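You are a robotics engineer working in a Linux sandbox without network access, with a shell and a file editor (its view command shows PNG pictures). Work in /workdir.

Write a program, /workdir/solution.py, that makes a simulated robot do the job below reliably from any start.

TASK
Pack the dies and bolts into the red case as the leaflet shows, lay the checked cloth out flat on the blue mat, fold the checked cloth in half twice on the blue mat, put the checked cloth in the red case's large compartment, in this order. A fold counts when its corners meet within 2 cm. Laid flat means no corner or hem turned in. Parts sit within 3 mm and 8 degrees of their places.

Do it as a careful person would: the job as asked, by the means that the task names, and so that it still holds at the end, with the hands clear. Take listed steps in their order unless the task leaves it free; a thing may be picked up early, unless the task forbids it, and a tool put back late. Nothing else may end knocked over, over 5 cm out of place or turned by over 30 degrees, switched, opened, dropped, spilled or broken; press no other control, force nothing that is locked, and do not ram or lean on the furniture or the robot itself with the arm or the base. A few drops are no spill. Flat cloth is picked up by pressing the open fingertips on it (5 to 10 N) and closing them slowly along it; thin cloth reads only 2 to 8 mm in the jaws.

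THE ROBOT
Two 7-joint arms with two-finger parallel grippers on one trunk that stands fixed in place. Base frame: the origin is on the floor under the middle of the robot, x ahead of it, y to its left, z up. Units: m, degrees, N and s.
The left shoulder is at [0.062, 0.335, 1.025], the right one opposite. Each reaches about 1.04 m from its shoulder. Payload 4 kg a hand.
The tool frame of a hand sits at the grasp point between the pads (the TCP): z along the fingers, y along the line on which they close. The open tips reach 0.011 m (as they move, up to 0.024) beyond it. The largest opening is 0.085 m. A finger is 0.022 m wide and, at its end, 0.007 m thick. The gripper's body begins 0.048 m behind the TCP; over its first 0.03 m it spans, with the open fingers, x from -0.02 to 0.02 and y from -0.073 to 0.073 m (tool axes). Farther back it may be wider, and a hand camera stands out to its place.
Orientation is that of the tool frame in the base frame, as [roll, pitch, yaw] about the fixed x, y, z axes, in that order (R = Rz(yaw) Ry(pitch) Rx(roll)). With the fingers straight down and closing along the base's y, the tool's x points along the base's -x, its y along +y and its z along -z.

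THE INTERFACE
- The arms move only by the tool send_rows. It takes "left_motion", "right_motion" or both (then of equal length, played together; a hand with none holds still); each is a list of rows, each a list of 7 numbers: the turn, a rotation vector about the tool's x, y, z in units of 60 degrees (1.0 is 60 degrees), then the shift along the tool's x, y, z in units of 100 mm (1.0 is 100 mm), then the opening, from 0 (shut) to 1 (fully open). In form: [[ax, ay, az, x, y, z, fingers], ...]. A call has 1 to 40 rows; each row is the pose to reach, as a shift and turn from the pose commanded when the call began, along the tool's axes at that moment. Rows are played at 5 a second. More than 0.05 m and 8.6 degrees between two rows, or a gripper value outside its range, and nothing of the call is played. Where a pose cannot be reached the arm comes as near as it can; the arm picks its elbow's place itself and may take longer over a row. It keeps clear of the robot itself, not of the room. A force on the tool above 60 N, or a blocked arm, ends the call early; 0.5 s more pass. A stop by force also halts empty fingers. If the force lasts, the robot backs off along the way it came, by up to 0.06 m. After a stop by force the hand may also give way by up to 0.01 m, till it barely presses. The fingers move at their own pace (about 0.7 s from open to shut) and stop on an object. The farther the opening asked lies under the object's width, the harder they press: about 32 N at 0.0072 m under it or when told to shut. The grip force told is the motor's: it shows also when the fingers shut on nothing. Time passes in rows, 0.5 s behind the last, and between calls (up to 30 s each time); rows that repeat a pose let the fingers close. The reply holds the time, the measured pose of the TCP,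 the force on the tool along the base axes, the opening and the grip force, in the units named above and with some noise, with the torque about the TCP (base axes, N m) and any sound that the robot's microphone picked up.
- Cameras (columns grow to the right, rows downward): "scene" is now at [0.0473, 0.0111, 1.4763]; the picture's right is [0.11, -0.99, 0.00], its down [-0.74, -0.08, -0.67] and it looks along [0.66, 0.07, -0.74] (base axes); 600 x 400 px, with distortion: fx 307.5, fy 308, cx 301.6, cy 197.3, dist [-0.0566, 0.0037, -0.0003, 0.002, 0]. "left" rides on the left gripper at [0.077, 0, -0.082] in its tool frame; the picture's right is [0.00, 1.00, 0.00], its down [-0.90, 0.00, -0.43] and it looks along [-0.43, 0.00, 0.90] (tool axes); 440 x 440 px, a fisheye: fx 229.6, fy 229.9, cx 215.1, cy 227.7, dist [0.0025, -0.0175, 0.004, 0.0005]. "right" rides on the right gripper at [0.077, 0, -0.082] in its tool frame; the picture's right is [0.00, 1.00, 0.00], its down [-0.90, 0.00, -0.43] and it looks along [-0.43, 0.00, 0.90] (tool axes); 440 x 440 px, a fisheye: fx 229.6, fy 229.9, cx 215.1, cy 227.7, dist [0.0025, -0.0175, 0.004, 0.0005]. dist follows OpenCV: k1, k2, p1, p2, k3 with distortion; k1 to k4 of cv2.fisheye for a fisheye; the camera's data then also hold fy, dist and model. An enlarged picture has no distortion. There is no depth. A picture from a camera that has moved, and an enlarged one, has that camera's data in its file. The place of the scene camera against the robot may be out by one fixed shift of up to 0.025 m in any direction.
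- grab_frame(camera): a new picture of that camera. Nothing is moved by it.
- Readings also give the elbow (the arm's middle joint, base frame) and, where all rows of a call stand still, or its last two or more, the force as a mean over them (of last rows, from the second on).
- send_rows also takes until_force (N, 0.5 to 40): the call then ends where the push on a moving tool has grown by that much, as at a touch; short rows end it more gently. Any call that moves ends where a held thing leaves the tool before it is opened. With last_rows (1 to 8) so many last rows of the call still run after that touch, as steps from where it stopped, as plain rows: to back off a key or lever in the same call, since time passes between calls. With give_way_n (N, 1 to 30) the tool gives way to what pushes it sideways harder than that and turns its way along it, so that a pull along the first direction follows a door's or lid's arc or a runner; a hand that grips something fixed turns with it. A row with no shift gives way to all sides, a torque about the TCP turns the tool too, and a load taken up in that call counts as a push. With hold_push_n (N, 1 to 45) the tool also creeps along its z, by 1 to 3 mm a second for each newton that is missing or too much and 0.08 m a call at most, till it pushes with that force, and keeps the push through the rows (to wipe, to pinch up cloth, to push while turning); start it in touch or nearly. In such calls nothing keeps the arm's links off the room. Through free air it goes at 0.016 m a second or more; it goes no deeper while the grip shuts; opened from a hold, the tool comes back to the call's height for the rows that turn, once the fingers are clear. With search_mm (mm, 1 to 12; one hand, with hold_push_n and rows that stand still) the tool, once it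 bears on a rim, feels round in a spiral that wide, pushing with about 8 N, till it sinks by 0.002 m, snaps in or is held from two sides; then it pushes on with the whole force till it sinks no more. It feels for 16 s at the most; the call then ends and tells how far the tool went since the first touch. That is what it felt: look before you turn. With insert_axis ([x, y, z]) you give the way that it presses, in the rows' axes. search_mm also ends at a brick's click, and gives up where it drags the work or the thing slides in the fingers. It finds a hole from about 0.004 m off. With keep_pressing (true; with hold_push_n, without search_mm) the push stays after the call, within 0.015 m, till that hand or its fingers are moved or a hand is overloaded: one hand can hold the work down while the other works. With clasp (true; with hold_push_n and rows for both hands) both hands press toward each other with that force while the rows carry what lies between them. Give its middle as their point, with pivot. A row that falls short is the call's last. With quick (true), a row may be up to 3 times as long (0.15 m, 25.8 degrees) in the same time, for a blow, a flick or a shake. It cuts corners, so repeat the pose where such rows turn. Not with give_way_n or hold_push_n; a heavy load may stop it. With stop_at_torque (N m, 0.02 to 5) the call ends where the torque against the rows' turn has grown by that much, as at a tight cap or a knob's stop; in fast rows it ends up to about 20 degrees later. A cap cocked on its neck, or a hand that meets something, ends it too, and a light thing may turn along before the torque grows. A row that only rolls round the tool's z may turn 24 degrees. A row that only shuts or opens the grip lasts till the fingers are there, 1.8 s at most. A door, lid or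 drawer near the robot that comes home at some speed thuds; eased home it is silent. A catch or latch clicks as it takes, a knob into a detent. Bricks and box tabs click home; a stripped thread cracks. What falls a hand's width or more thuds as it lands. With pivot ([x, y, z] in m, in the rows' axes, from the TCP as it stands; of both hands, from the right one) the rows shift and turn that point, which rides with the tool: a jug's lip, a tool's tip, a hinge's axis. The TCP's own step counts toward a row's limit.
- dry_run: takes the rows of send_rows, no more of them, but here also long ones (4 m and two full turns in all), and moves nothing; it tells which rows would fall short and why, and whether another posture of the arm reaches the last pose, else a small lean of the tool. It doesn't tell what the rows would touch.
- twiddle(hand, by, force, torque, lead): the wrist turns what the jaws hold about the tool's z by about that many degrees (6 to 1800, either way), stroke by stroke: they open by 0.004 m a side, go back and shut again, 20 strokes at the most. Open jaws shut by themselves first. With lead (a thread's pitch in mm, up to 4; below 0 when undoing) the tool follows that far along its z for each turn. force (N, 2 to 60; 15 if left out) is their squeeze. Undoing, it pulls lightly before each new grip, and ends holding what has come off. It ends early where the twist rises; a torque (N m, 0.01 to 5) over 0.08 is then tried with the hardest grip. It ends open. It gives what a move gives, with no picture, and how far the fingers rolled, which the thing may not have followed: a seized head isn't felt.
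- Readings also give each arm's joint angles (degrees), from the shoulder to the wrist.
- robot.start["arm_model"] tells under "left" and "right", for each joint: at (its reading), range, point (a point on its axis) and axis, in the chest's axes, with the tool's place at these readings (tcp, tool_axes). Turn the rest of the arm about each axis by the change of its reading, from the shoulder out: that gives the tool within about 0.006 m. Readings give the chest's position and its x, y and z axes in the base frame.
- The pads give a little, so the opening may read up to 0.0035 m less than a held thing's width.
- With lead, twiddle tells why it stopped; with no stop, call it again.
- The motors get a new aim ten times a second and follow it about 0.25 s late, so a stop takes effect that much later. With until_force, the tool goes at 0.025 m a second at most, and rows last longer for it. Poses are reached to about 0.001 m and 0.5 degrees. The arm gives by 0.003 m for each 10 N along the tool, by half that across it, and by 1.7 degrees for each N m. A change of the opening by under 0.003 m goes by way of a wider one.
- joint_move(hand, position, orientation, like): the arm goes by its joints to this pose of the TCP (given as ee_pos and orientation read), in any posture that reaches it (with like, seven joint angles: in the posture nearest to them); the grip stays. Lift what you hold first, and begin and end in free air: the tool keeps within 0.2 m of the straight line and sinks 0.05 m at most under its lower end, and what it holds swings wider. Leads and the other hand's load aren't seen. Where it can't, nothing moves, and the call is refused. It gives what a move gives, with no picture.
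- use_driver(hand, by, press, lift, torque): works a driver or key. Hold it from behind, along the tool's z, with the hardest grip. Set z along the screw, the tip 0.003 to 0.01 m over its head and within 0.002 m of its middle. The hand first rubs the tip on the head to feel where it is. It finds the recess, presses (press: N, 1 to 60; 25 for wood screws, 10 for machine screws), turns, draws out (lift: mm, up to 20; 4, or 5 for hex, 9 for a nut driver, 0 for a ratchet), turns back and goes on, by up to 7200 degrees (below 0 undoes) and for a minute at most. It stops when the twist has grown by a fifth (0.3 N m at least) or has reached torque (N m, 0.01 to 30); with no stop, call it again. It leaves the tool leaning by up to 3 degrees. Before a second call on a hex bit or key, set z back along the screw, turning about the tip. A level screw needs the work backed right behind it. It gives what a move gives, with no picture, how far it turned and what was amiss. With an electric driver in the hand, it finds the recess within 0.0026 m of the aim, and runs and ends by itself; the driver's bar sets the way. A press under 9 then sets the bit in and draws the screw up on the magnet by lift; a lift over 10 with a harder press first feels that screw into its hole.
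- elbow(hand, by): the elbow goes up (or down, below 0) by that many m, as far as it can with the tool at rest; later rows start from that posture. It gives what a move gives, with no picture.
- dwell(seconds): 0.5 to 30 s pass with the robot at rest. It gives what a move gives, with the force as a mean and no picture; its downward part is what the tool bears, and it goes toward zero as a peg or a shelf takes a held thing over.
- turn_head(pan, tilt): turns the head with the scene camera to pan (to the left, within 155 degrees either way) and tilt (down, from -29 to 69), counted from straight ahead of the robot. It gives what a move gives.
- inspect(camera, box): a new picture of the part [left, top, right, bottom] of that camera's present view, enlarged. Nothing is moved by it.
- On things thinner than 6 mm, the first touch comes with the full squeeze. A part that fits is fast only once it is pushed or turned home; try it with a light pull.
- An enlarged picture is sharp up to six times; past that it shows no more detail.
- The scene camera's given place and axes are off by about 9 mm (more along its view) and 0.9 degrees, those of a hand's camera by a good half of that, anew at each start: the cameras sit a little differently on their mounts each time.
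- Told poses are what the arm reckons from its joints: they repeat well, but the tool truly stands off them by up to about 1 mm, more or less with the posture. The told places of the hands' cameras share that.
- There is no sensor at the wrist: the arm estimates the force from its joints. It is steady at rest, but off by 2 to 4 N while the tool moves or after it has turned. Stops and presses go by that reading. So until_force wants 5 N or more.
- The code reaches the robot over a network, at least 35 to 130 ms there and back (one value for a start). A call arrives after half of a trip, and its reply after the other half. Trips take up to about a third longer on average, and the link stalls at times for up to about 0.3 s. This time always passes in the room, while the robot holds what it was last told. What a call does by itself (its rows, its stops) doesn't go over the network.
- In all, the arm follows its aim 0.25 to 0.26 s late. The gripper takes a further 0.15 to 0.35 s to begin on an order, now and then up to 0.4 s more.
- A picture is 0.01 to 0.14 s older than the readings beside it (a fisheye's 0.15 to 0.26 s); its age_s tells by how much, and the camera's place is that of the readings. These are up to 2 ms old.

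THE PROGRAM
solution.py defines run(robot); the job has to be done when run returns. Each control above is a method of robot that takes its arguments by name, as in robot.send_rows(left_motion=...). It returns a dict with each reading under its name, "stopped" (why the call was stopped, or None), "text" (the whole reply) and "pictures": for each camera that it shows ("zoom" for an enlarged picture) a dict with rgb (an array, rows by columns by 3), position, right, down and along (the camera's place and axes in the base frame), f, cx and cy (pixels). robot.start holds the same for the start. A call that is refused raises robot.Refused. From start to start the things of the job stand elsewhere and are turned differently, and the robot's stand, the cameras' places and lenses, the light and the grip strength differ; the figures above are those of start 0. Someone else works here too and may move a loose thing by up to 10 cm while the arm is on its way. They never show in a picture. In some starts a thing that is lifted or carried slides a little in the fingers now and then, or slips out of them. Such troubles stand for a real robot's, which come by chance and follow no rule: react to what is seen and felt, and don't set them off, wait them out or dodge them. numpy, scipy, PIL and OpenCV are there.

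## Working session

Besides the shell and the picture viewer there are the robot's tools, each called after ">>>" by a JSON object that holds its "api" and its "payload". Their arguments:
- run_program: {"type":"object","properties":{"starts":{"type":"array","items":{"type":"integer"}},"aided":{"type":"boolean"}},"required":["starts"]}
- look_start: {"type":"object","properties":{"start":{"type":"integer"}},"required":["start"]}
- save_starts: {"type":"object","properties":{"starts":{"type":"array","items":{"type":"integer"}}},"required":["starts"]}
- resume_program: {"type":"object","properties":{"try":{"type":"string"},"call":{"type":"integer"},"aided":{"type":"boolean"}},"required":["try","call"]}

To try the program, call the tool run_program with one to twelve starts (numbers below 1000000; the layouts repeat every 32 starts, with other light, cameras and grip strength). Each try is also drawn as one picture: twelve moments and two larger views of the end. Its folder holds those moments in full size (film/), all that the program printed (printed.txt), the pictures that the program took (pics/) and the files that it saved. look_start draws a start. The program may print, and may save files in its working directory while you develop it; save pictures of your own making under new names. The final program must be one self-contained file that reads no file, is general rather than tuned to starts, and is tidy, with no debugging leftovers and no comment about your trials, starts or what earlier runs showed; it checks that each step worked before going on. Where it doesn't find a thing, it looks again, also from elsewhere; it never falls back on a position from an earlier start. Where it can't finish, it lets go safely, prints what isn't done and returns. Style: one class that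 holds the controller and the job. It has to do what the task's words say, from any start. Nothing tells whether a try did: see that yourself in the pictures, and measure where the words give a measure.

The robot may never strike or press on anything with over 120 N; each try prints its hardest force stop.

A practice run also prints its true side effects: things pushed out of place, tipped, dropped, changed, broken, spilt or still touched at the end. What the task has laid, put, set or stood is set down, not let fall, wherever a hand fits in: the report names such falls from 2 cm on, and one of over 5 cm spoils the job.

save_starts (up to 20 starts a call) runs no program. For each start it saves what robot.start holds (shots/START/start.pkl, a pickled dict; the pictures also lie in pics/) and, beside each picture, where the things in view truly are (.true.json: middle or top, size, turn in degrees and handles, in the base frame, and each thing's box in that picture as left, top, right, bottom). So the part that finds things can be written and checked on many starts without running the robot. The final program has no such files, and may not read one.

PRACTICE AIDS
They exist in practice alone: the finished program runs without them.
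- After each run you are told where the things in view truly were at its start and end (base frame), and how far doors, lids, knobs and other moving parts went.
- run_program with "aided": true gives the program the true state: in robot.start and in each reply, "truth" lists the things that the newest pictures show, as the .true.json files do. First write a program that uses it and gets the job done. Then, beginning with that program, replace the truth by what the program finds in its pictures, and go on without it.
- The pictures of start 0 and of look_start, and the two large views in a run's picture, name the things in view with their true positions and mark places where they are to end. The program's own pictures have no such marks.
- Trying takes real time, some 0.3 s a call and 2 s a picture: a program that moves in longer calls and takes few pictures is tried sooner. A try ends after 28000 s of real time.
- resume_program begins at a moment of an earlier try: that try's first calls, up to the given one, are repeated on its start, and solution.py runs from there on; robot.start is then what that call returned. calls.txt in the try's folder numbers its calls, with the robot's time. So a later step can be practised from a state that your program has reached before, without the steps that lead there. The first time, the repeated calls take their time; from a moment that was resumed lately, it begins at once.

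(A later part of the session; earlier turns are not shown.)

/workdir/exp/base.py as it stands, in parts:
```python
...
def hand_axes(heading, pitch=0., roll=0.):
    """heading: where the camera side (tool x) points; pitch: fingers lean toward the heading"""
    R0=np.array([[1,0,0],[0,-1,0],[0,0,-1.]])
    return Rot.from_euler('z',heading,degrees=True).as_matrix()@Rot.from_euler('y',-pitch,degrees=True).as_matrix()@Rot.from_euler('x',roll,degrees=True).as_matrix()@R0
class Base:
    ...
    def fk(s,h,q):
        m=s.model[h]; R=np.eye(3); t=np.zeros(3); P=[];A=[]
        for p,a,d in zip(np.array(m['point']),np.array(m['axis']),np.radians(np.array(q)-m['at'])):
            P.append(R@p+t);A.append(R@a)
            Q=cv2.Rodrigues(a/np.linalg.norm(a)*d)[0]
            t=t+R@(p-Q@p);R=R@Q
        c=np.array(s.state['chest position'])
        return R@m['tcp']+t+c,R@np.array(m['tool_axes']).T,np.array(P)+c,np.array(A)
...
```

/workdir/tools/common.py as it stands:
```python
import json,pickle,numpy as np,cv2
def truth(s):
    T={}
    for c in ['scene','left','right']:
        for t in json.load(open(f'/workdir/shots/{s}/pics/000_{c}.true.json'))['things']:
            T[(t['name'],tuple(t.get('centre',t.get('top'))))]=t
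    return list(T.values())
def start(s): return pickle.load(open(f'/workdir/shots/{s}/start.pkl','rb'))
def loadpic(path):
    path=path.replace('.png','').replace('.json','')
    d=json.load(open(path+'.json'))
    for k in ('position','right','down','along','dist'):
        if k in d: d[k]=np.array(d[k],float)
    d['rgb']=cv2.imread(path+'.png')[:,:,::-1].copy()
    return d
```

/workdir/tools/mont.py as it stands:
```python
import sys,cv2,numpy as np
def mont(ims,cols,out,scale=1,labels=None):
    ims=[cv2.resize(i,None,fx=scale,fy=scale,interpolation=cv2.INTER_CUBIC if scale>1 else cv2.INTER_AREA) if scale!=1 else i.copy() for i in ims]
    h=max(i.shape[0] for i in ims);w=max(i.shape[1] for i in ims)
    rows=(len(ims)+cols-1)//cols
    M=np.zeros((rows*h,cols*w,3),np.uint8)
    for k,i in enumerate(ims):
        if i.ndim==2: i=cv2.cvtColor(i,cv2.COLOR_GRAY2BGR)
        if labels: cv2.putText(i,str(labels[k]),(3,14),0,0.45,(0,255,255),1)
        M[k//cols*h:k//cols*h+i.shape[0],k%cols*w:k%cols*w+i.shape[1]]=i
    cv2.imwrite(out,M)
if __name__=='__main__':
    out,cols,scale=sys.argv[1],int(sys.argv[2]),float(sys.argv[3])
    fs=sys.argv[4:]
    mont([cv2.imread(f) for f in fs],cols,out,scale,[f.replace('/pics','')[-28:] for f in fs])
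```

View /workdir/view/a.png

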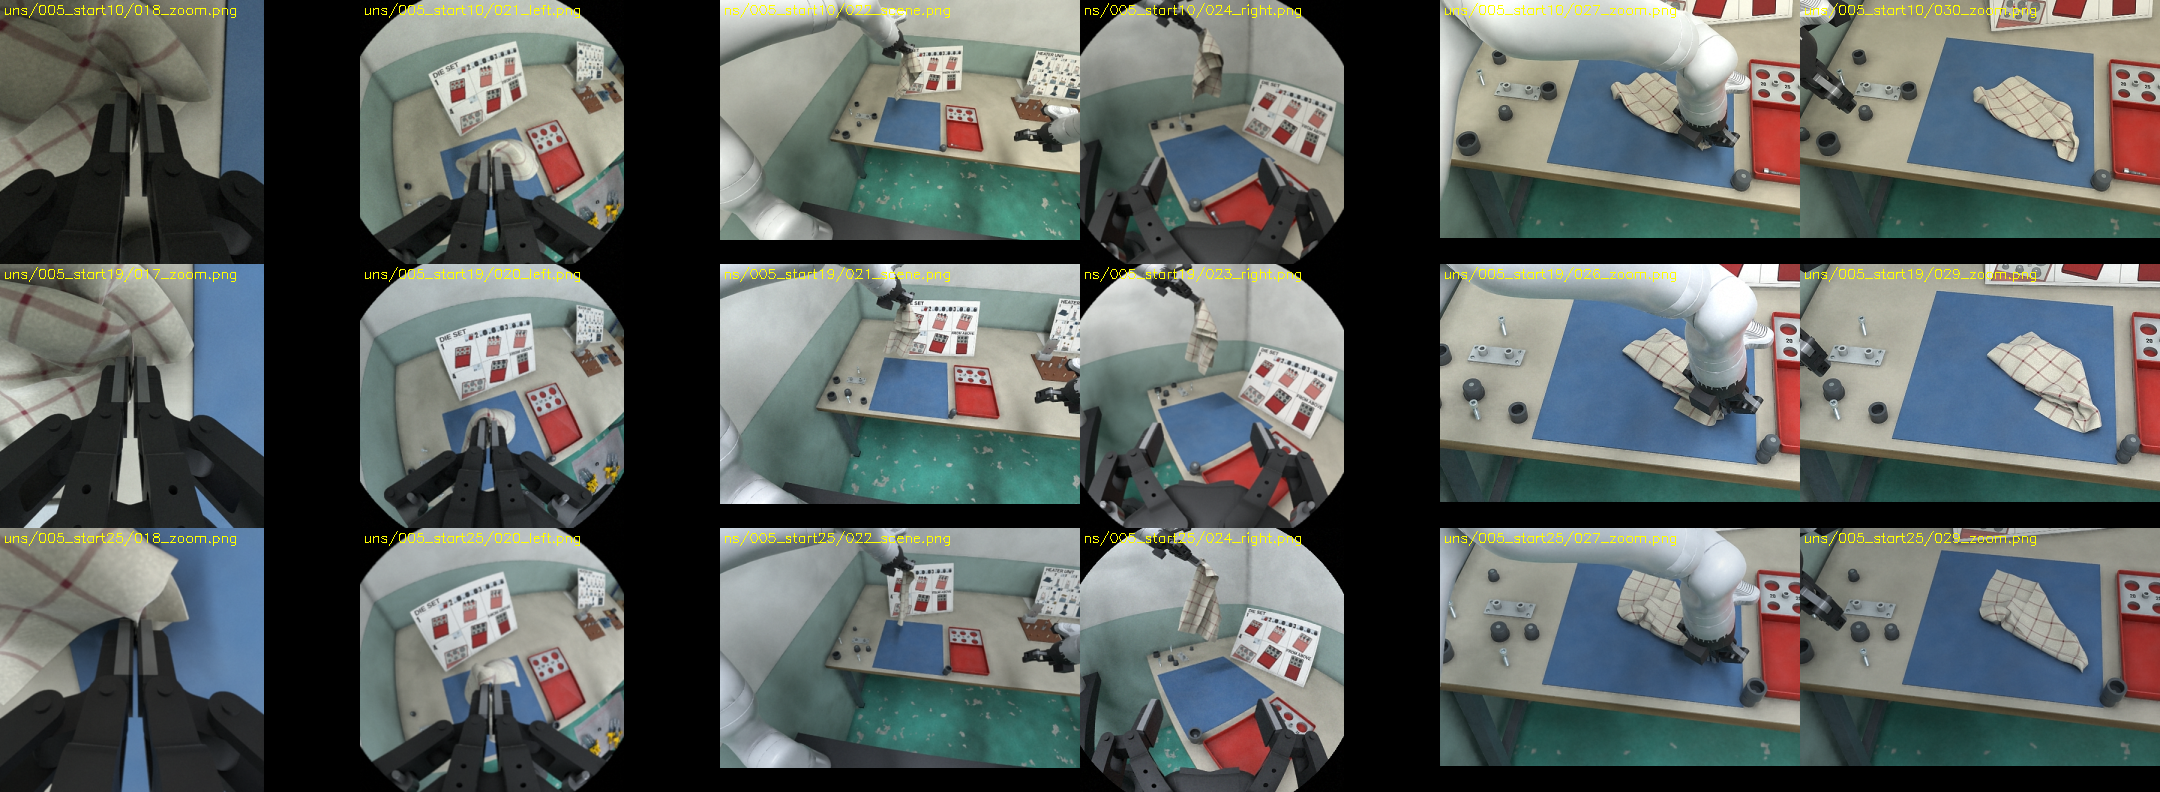

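```bash
cd /workdir; cat > tools/case_ba.py <<'E'
from common import *
from scipy.optimize import least_squares
from scipy.spatial.transform import Rotation as Rot
from scipy.ndimage import map_coordinates
from mont import mont
np.set_printoptions(precision=4,suppress=True,linewidth=200)
d='/workdir/runs/004_start0/'
P=[loadpic(d+f'pics/{n:03d}_zoom') for n in (9,11,13,16,18,21)]
def cam(p,m):
    A=np.array([p['right'],p['down'],p['along']]).T
    return p['position']+A@m[:3],A@Rot.from_rotvec(m[3:]).as_matrix()
def proj(p,m,X):
    c,A=cam(p,m);Y=(X-c)@A
    return Y[...,:2]/Y[...,2:]*p['f']+[p['cx'],p['cy']]
def back(p,m,uv,z):
    c,A=cam(p,m);r=np.c_[(uv-[p['cx'],p['cy']])/p['f'],np.ones(len(uv))]@A.T
    return c+r*((z-c[2])/r[:,2])[:,None]
# blobs
obs=[]
H0=None
for p in P:
    im=p['rgb'].astype(float);red=(im[...,0]>1.35*im[...,1]).astype(np.uint8)
    n,l,st,ce=cv2.connectedComponentsWithStats(red)
    k=[i for i in range(1,n) if 400<st[i,4]<8000 and .6<st[i,4]/st[i,2]/st[i,3]<.9 and .5<st[i,2]/st[i,3]<2]
    X=back(p,np.zeros(6),ce[k],.748)
    if H0 is None: H0=X;print(X)
    obs.append([ce[k][np.argmin(np.linalg.norm(X-h,axis=1))] for h in H0])
def f(x):
    H=np.c_[x[7:].reshape(6,2),np.full(6,x[6])]
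    return np.concatenate([(proj(p,x[:6],H)-o).ravel() for p,o in zip(P,obs)])
x=least_squares(f,np.r_[np.zeros(6),.748,H0[:,:2].ravel()]).x;print(x,np.abs(f(x)).max())
m=x[:6];z=x[6]+.003;H=x[7:].reshape(6,2)
o=np.lexsort((-H[:,1],-np.round(H[:,0]-H[:,0].mean(),1)*0-(H[:,0]>H[:,0].mean())));H=H[o]
r=np.array([.016,.0185,.022,.013,.0155,.019])
a=np.linspace(0,2*np.pi,60,endpoint=False);U=np.c_[np.cos(a),np.sin(a),0*a]
for it,span in enumerate((.003,.002,.001,.001)):
    E=[]
    t=np.linspace(-span,span,41)
    for p in P:
        g=p['rgb'][...,1].astype(float);e=[]
        for h,rr in zip(H,r):
            X=np.r_[h,z]+U[:,None]*(rr+t)[None,:,None]
            uv=proj(p,m,X);v=map_coordinates(g,[uv[...,1],uv[...,0]],order=3)
            k=np.gradient(v,axis=1).argmax(1);e.append(uv[np.arange(60),k])
        E.append(e)
    def f(x):
        return np.concatenate([np.linalg.norm(back(p,x[:6],e[j],x[6])[:,:2]-x[7+2*j:9+2*j],axis=1)-x[19+j] for p,e in zip(P,E) for j in range(6)])*1000
    x=least_squares(f,np.r_[m,z,H.ravel(),r],loss='soft_l1',f_scale=.1).x
    m,z,H,r=x[:6],x[6],x[7:19].reshape(6,2),x[19:]
    print(m,z,np.median(np.abs(f(x))))
print(H-[.692,-.245],r*2)
def ortho(p,c,half,res,z):
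    g=np.arange(-half,half,res);X=np.stack(np.broadcast_arrays(c[0]-g[:,None],c[1]-g[None],z),-1)
    uv=proj(p,m,X).astype(np.float32);return cv2.remap(p['rgb'][...,::-1],uv[...,0],uv[...,1],cv2.INTER_CUBIC)
ims=[]
for zz in (.758,.761,.764):
    for p in P[1:5]:
        im=ortho(p,(.782,-.235),.045,.0002,zz)[150:300]
        for k in range(0,450,50): im[:,k]=im[:,k]//2
        im[75]//=2
        ims.append(im)
mont(ims,4,'/workdir/view/a.png')
p=loadpic(d+'pics/032_left')
def fish(p,u,v):
    K=np.array([[p['f'],0,p['cx']],[0,p['fy'],p['cy']],[0,0,1]])
    x,y=cv2.fisheye.undistortPoints(np.array([[[u,v]]],float),K,p['dist'])[0,0]
    return x*p['right']+y*p['down']+p['along']
for s in (0,2,10,20):
  p=start(s)['pictures']['left'];print(p['position'])
  cv2.imwrite(f'/workdir/view/w{s}.png',p['rgb'][...,::-1])
p=start(0)['pictures']['left']
for u,v,z in[(246,60,0),(246,140,0),(289,160,.74),(275,300,.74),(150,155,.74)]:
    d=fish(p,u,v);print(p['position']+d*(z-p['position'][2])/d[2])
E
cd tools; python3 case_ba.py; cd ..; python3 tools/mont.py view/b.png 3 1.5 runs/005_start25/pics/018_zoom.png runs/005_start10/pics/018_zoom.png view/w10.png
```

```text
[[ 0.8124 -0.298   0.748 ]
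 [ 0.8126 -0.2361  0.748 ]
 [ 0.8128 -0.1839  0.748 ]
 [ 0.7539 -0.2978  0.748 ]
 [ 0.7539 -0.2361  0.748 ]
 [ 0.7538 -0.1839  0.748 ]]
[ 0.0015  0.0035 -0.0041  0.0083 -0.0016  0.0276  0.7501  0.8102 -0.3005  0.8122 -0.2379  0.8139 -0.1852  0.7509 -0.2988  0.7527 -0.2364  0.7542 -0.1837] 2.1677362237198565
[ 0.0013  0.002  -0.0053  0.0031 -0.0007  0.0116] 0.7549627995093708 0.14357917133457632
[ 0.0012  0.0019 -0.0052  0.003  -0.0005  0.0111] 0.7549649977190471 0.13518628788833537
[ 0.0012  0.0018 -0.0057  0.0026 -0.0004  0.011 ] 0.7549854854537252 0.1346379166914588
[ 0.0012  0.0018 -0.0058  0.0025 -0.0004  0.0108] 0.754988658294726 0.13468642071340525
[[ 0.1209  0.0602]
 [ 0.1202  0.0075]
 [ 0.1194 -0.0552]
 [ 0.0611  0.0609]
 [ 0.0605  0.0083]
 [ 0.0598 -0.0545]] [0.0319 0.0368 0.0438 0.0259 0.0309 0.0378]
[0.4392 0.3585 1.1433]
[0.3924 0.4171 1.0897]
[0.4113 0.4223 1.1645]
[0.3964 0.4125 1.1667]
[0.0977 0.5025 0.    ]
[0.5098 0.5053 0.    ]
[0.4963 0.4904 0.74  ]
[0.8276 0.503  0.74  ]
[0.4879 0.2405 0.74  ]
```

View /workdir/view/a.png

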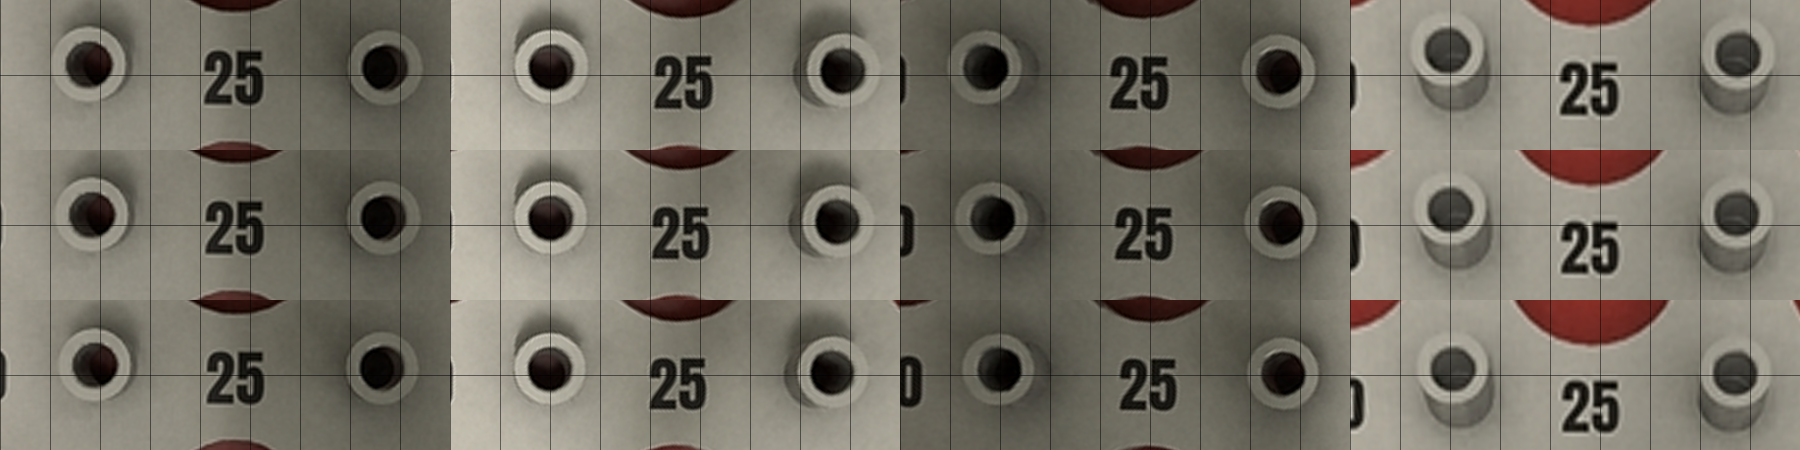

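View /workdir/view/b.png

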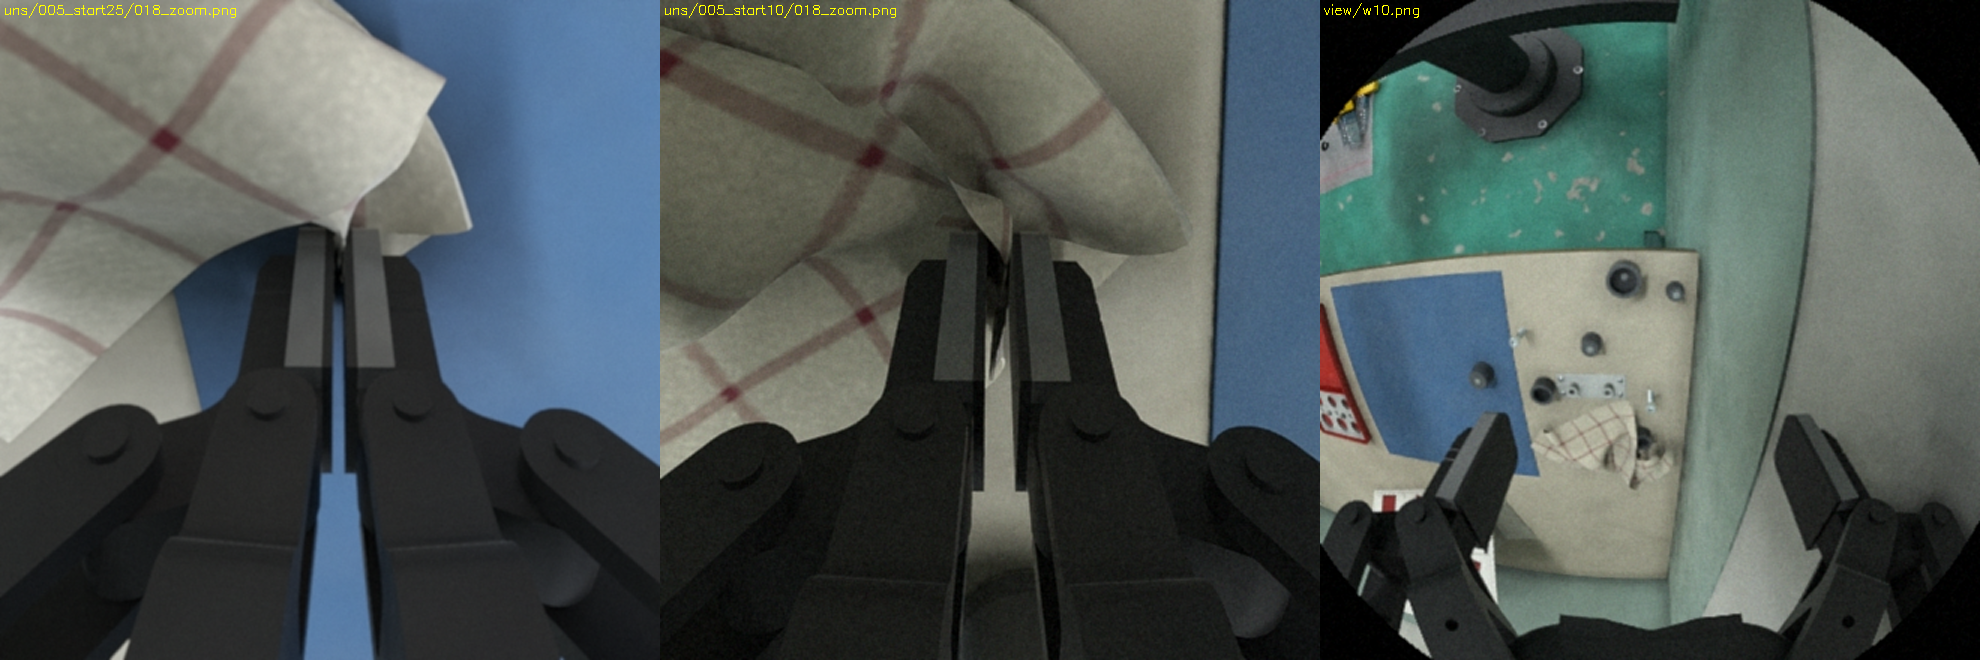

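```bash
cd /workdir; cat > tools/ov.py <<'E'
from common import *
from mont import mont
def proj(p,X):
    A=np.array([p['right'],p['down'],p['along']]).T;Y=(X-p['position'])@A
    r=np.hypot(Y[...,0],Y[...,1]);t=np.arctan2(r,Y[...,2]);k=p['dist']
    td=t*(1+k[0]*t**2+k[1]*t**4+k[2]*t**6+k[3]*t**8)
    return Y[...,:2]*(td/r)[...,None]*p['f']+[p['cx'],p['cy']]
ims=[]
for s in range(32):
    T=truth(s);m=[t for t in T if t['name']=='blue mat'][0]
    a=np.radians(m['yaw']+90);R=np.array([[np.cos(a),-np.sin(a),0],[np.sin(a),np.cos(a),0],[0,0,1]])
    p=start(s)['pictures']['right' if s in(3,5) else 'left']
    res=.0015
    X=np.stack(np.broadcast_arrays(.3-np.arange(0,.52,res)[:,None],.46-np.arange(0,.37,res)[None],0.),-1)@R.T+m['top']
    uv=proj(p,X).astype(np.float32);im=cv2.remap(p['rgb'][...,::-1],uv[...,0],uv[...,1],cv2.INTER_CUBIC)
    for t in T:
        if 'die' in t['name'] and 'case' not in t['name']:
            l=(np.array(t['centre'])-m['top'])@R
            if l[0]>0: cv2.circle(im,(int((.46-l[1])/res),int((.3-l[0])/res)),int(t['size'][0]/2/res)+3,(0,255,0) if 'bolt' in t['name'] else (0,0,255),1)
    ims.append(im)
mont(ims,8,'/workdir/view/a.png',labels=range(32))
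E
cd tools; python3 ov.py
```

```text
(no output)
```

View /workdir/view/a.png

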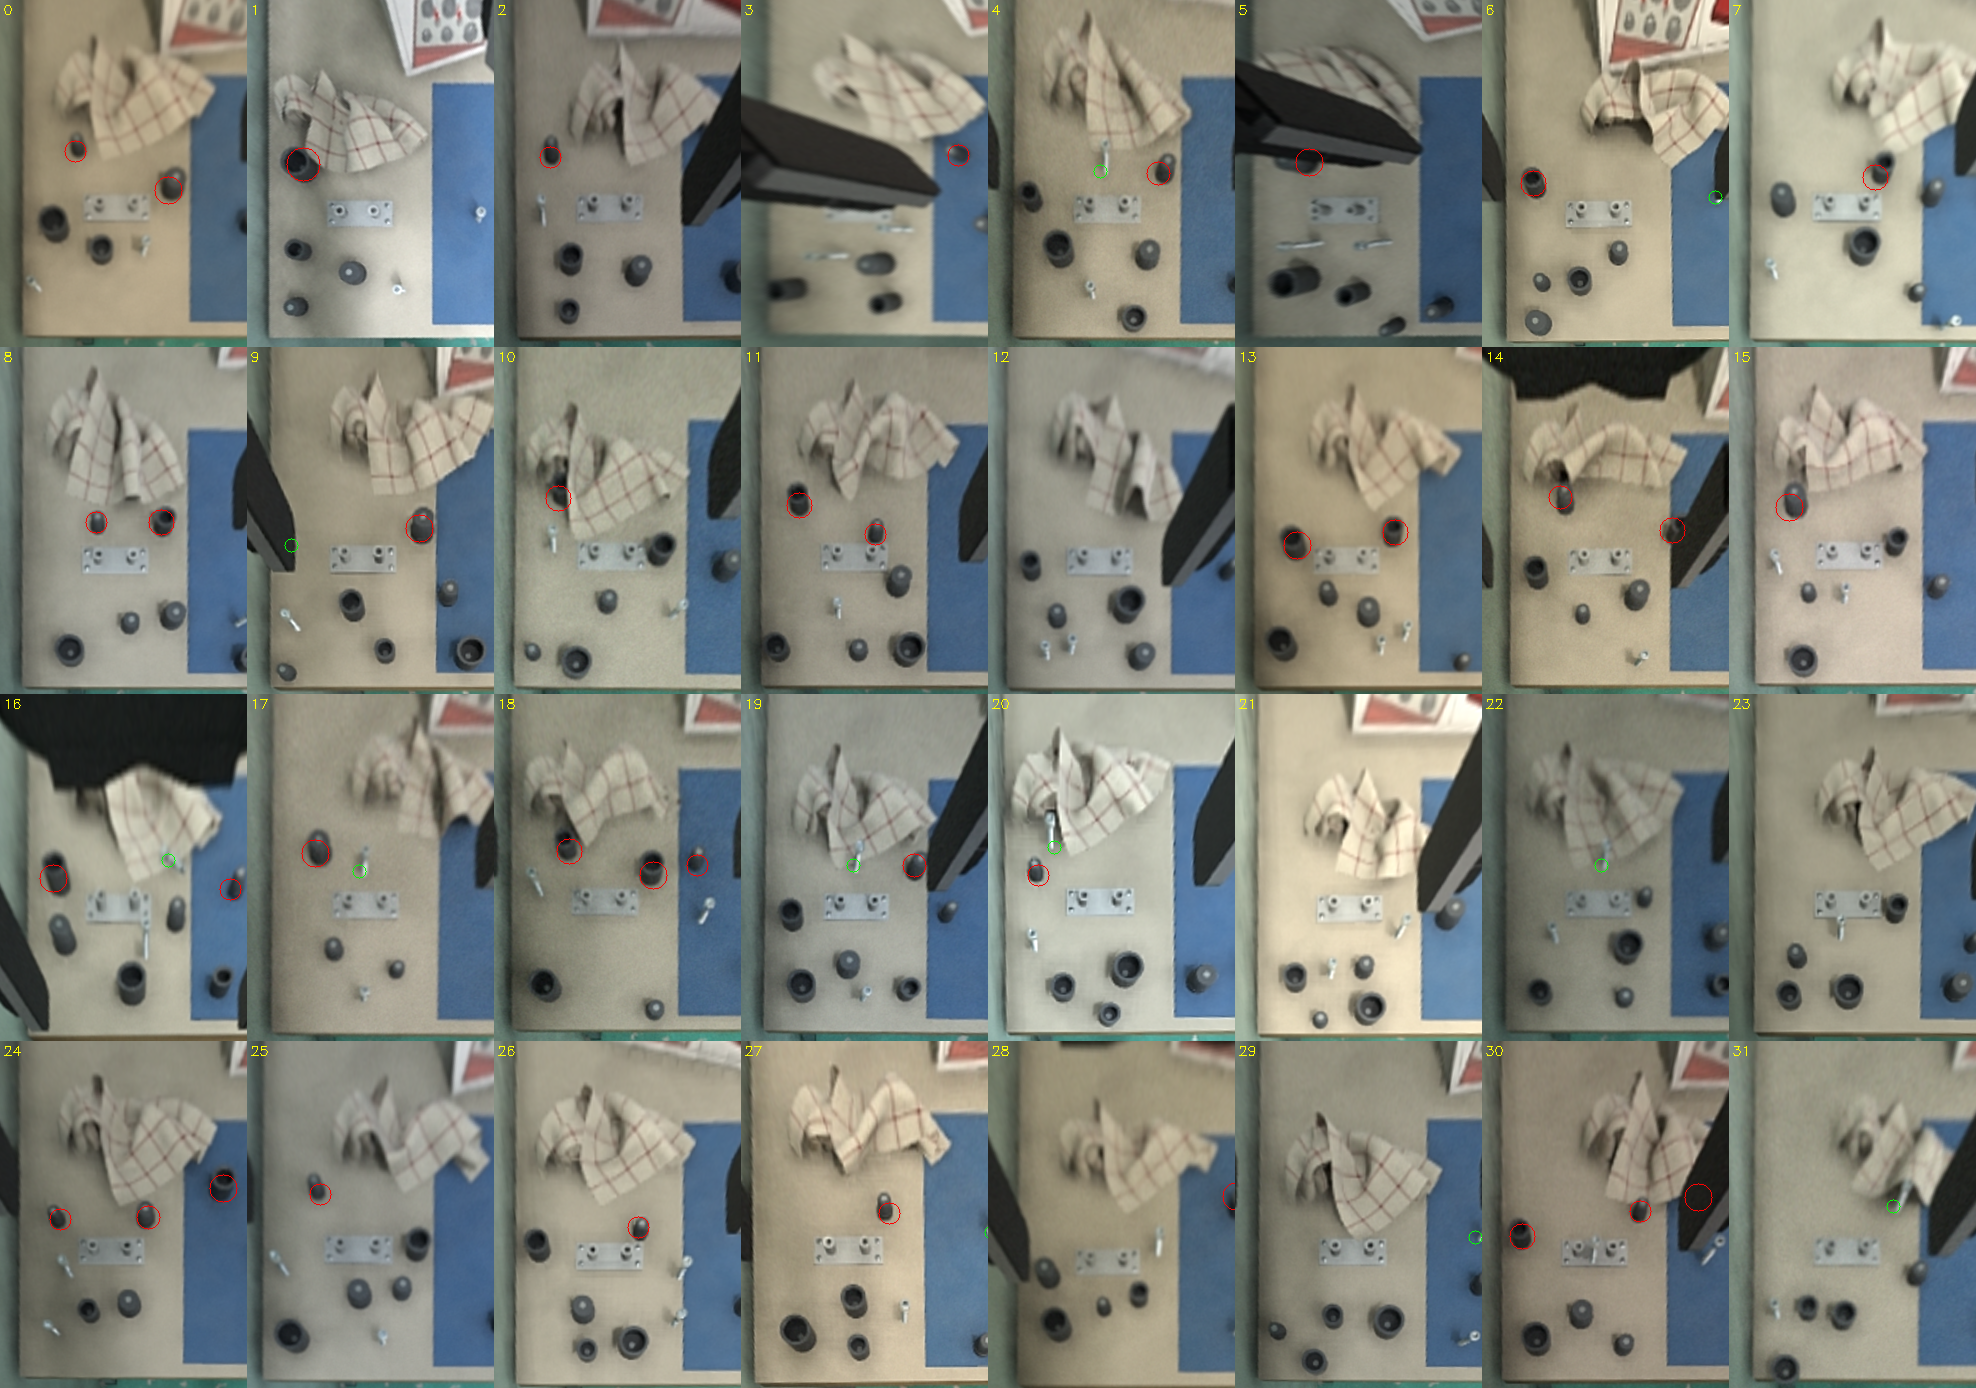

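```bash
cd /workdir; cat > tools/elb.py <<'E'
import sys; sys.path.insert(0,'/workdir/exp')
from base import *
class R: start=pickle.load(open('/workdir/shots/0/start.pkl','rb'))
s=Base(R)
def sim(h,q,p,Rm,W=np.ones(7)):
    q=np.array(q,float);p0,R0,_,_=s.fk(h,q);rv=Rot.from_matrix(R0.T@Rm).as_rotvec()
    for f in np.r_[np.linspace(0,1,60),1,1]:
        t,Q,P,A=s.fk(h,q)
        e=np.r_[p0+f*(p-p0)-t,0.3*Rot.from_matrix(R0@Rot.from_rotvec(rv*f).as_matrix()@Q.T).as_rotvec()]
        J=np.r_[np.cross(A,t-P).T,0.3*A.T]*W
        q+=W*np.degrees(J.T@np.linalg.solve(J@J.T+1e-5*np.eye(6),e))
    return q,s.fk(h,q)[2][3]
L=[([7.5, 21.0, -0.7, 95.0, 6.2, 39.4, -12.1],None,None),
([27.7, 51.7, -9.4, 52.9, 7.7, 76.1, -5.4],[0.6,0.0,0.9],hand_axes(-30,0)),([1.1, 38.6, -3.0, 79.3, 1.5, 61.9, -4.2],[0.6,0.3,0.9],hand_axes(0,0)),([2.6, 47.1, -0.7, 70.0, 3.7, 33.5, -5.1],[0.8,0.3,0.9],hand_axes(0,30)),([-12.6, 41.7, -28.3, 78.8, 20.5, 64.2, 71.6],[0.6,0.3,0.9],hand_axes(-90,0)),([8.9, 38.6, 10.4, 79.1, -7.5, 63.1, -57.5],[0.6,0.3,0.9],hand_axes(60,0))]
for a,b in zip(L,L[1:]): print(np.array(b[0]),sim('left',a[0],np.array(b[1]),b[2])[0].round(1))
L=[([9.3, 47.3, 1.3, 79.1, 6.0, 29.2, -13.5],),([-7.6, 54.7, -24.0, 64.4, 17.2, 47.2, 44.8],[ 0.7571,-0.2506,0.8456],hand_axes(60,15,-10)),([20.3, 54.7, 18.8, 60.9, -5.7, 51.7, -66.8],[ 0.7571,-0.2394,0.8456],hand_axes(-60,15,10)),([42.8, 49.9, 43.5, 121.5, 15.6, -37.6, -44.7],[ 0.6804,-0.245,0.857 ],hand_axes(0,55,0)),([4.1, 64.1, -18.0, 20.2, 17.7, 86.5, -10.1],[ 0.7986,-0.245,0.9442],hand_axes(0,10,0))]
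for a,b in zip(L,L[1:]): print(np.array(b[0]),sim('right',a[0],np.array(b[1]),b[2])[0].round(1))
E
python3 tools/elb.py
```

```text
[27.7 51.7 -9.4 52.9  7.7 76.1 -5.4] [27.5 51.8 -9.6 52.8  7.8 75.8 -5.4]
[ 1.1 38.6 -3.  79.3  1.5 61.9 -4.2] [ 1.3 38.6 -3.  78.8  2.1 62.6 -4.6]
[ 2.6 47.1 -0.7 70.   3.7 33.5 -5.1] [ 2.4 46.9 -0.8 70.5  3.7 32.7 -5.3]
[-12.6  41.7 -28.3  78.8  20.5  64.2  71.6] [-12.5  41.9 -28.5  78.1  20.5  65.1  71.6]
[  8.9  38.6  10.4  79.1  -7.5  63.1 -57.5] [  8.6  38.5   9.7  79.2  -6.8  62.9 -57.8]
[ -7.6  54.7 -24.   64.4  17.2  47.2  44.8] [ -7.2  54.7 -23.8  64.2  17.4  47.5  44.5]
[ 20.3  54.7  18.8  60.9  -5.7  51.7 -66.8] [ 20.1  54.4  18.3  61.5  -5.3  50.9 -67. ]
[ 42.8  49.9  43.5 121.5  15.6 -37.6 -44.7] [ 42.1  49.4  42.4 121.5  14.7 -37.5 -43.3]
[  4.1  64.1 -18.   20.2  17.7  86.5 -10.1] [  3.7  65.4 -24.7  17.9  24.5  88.3 -11.1]
```

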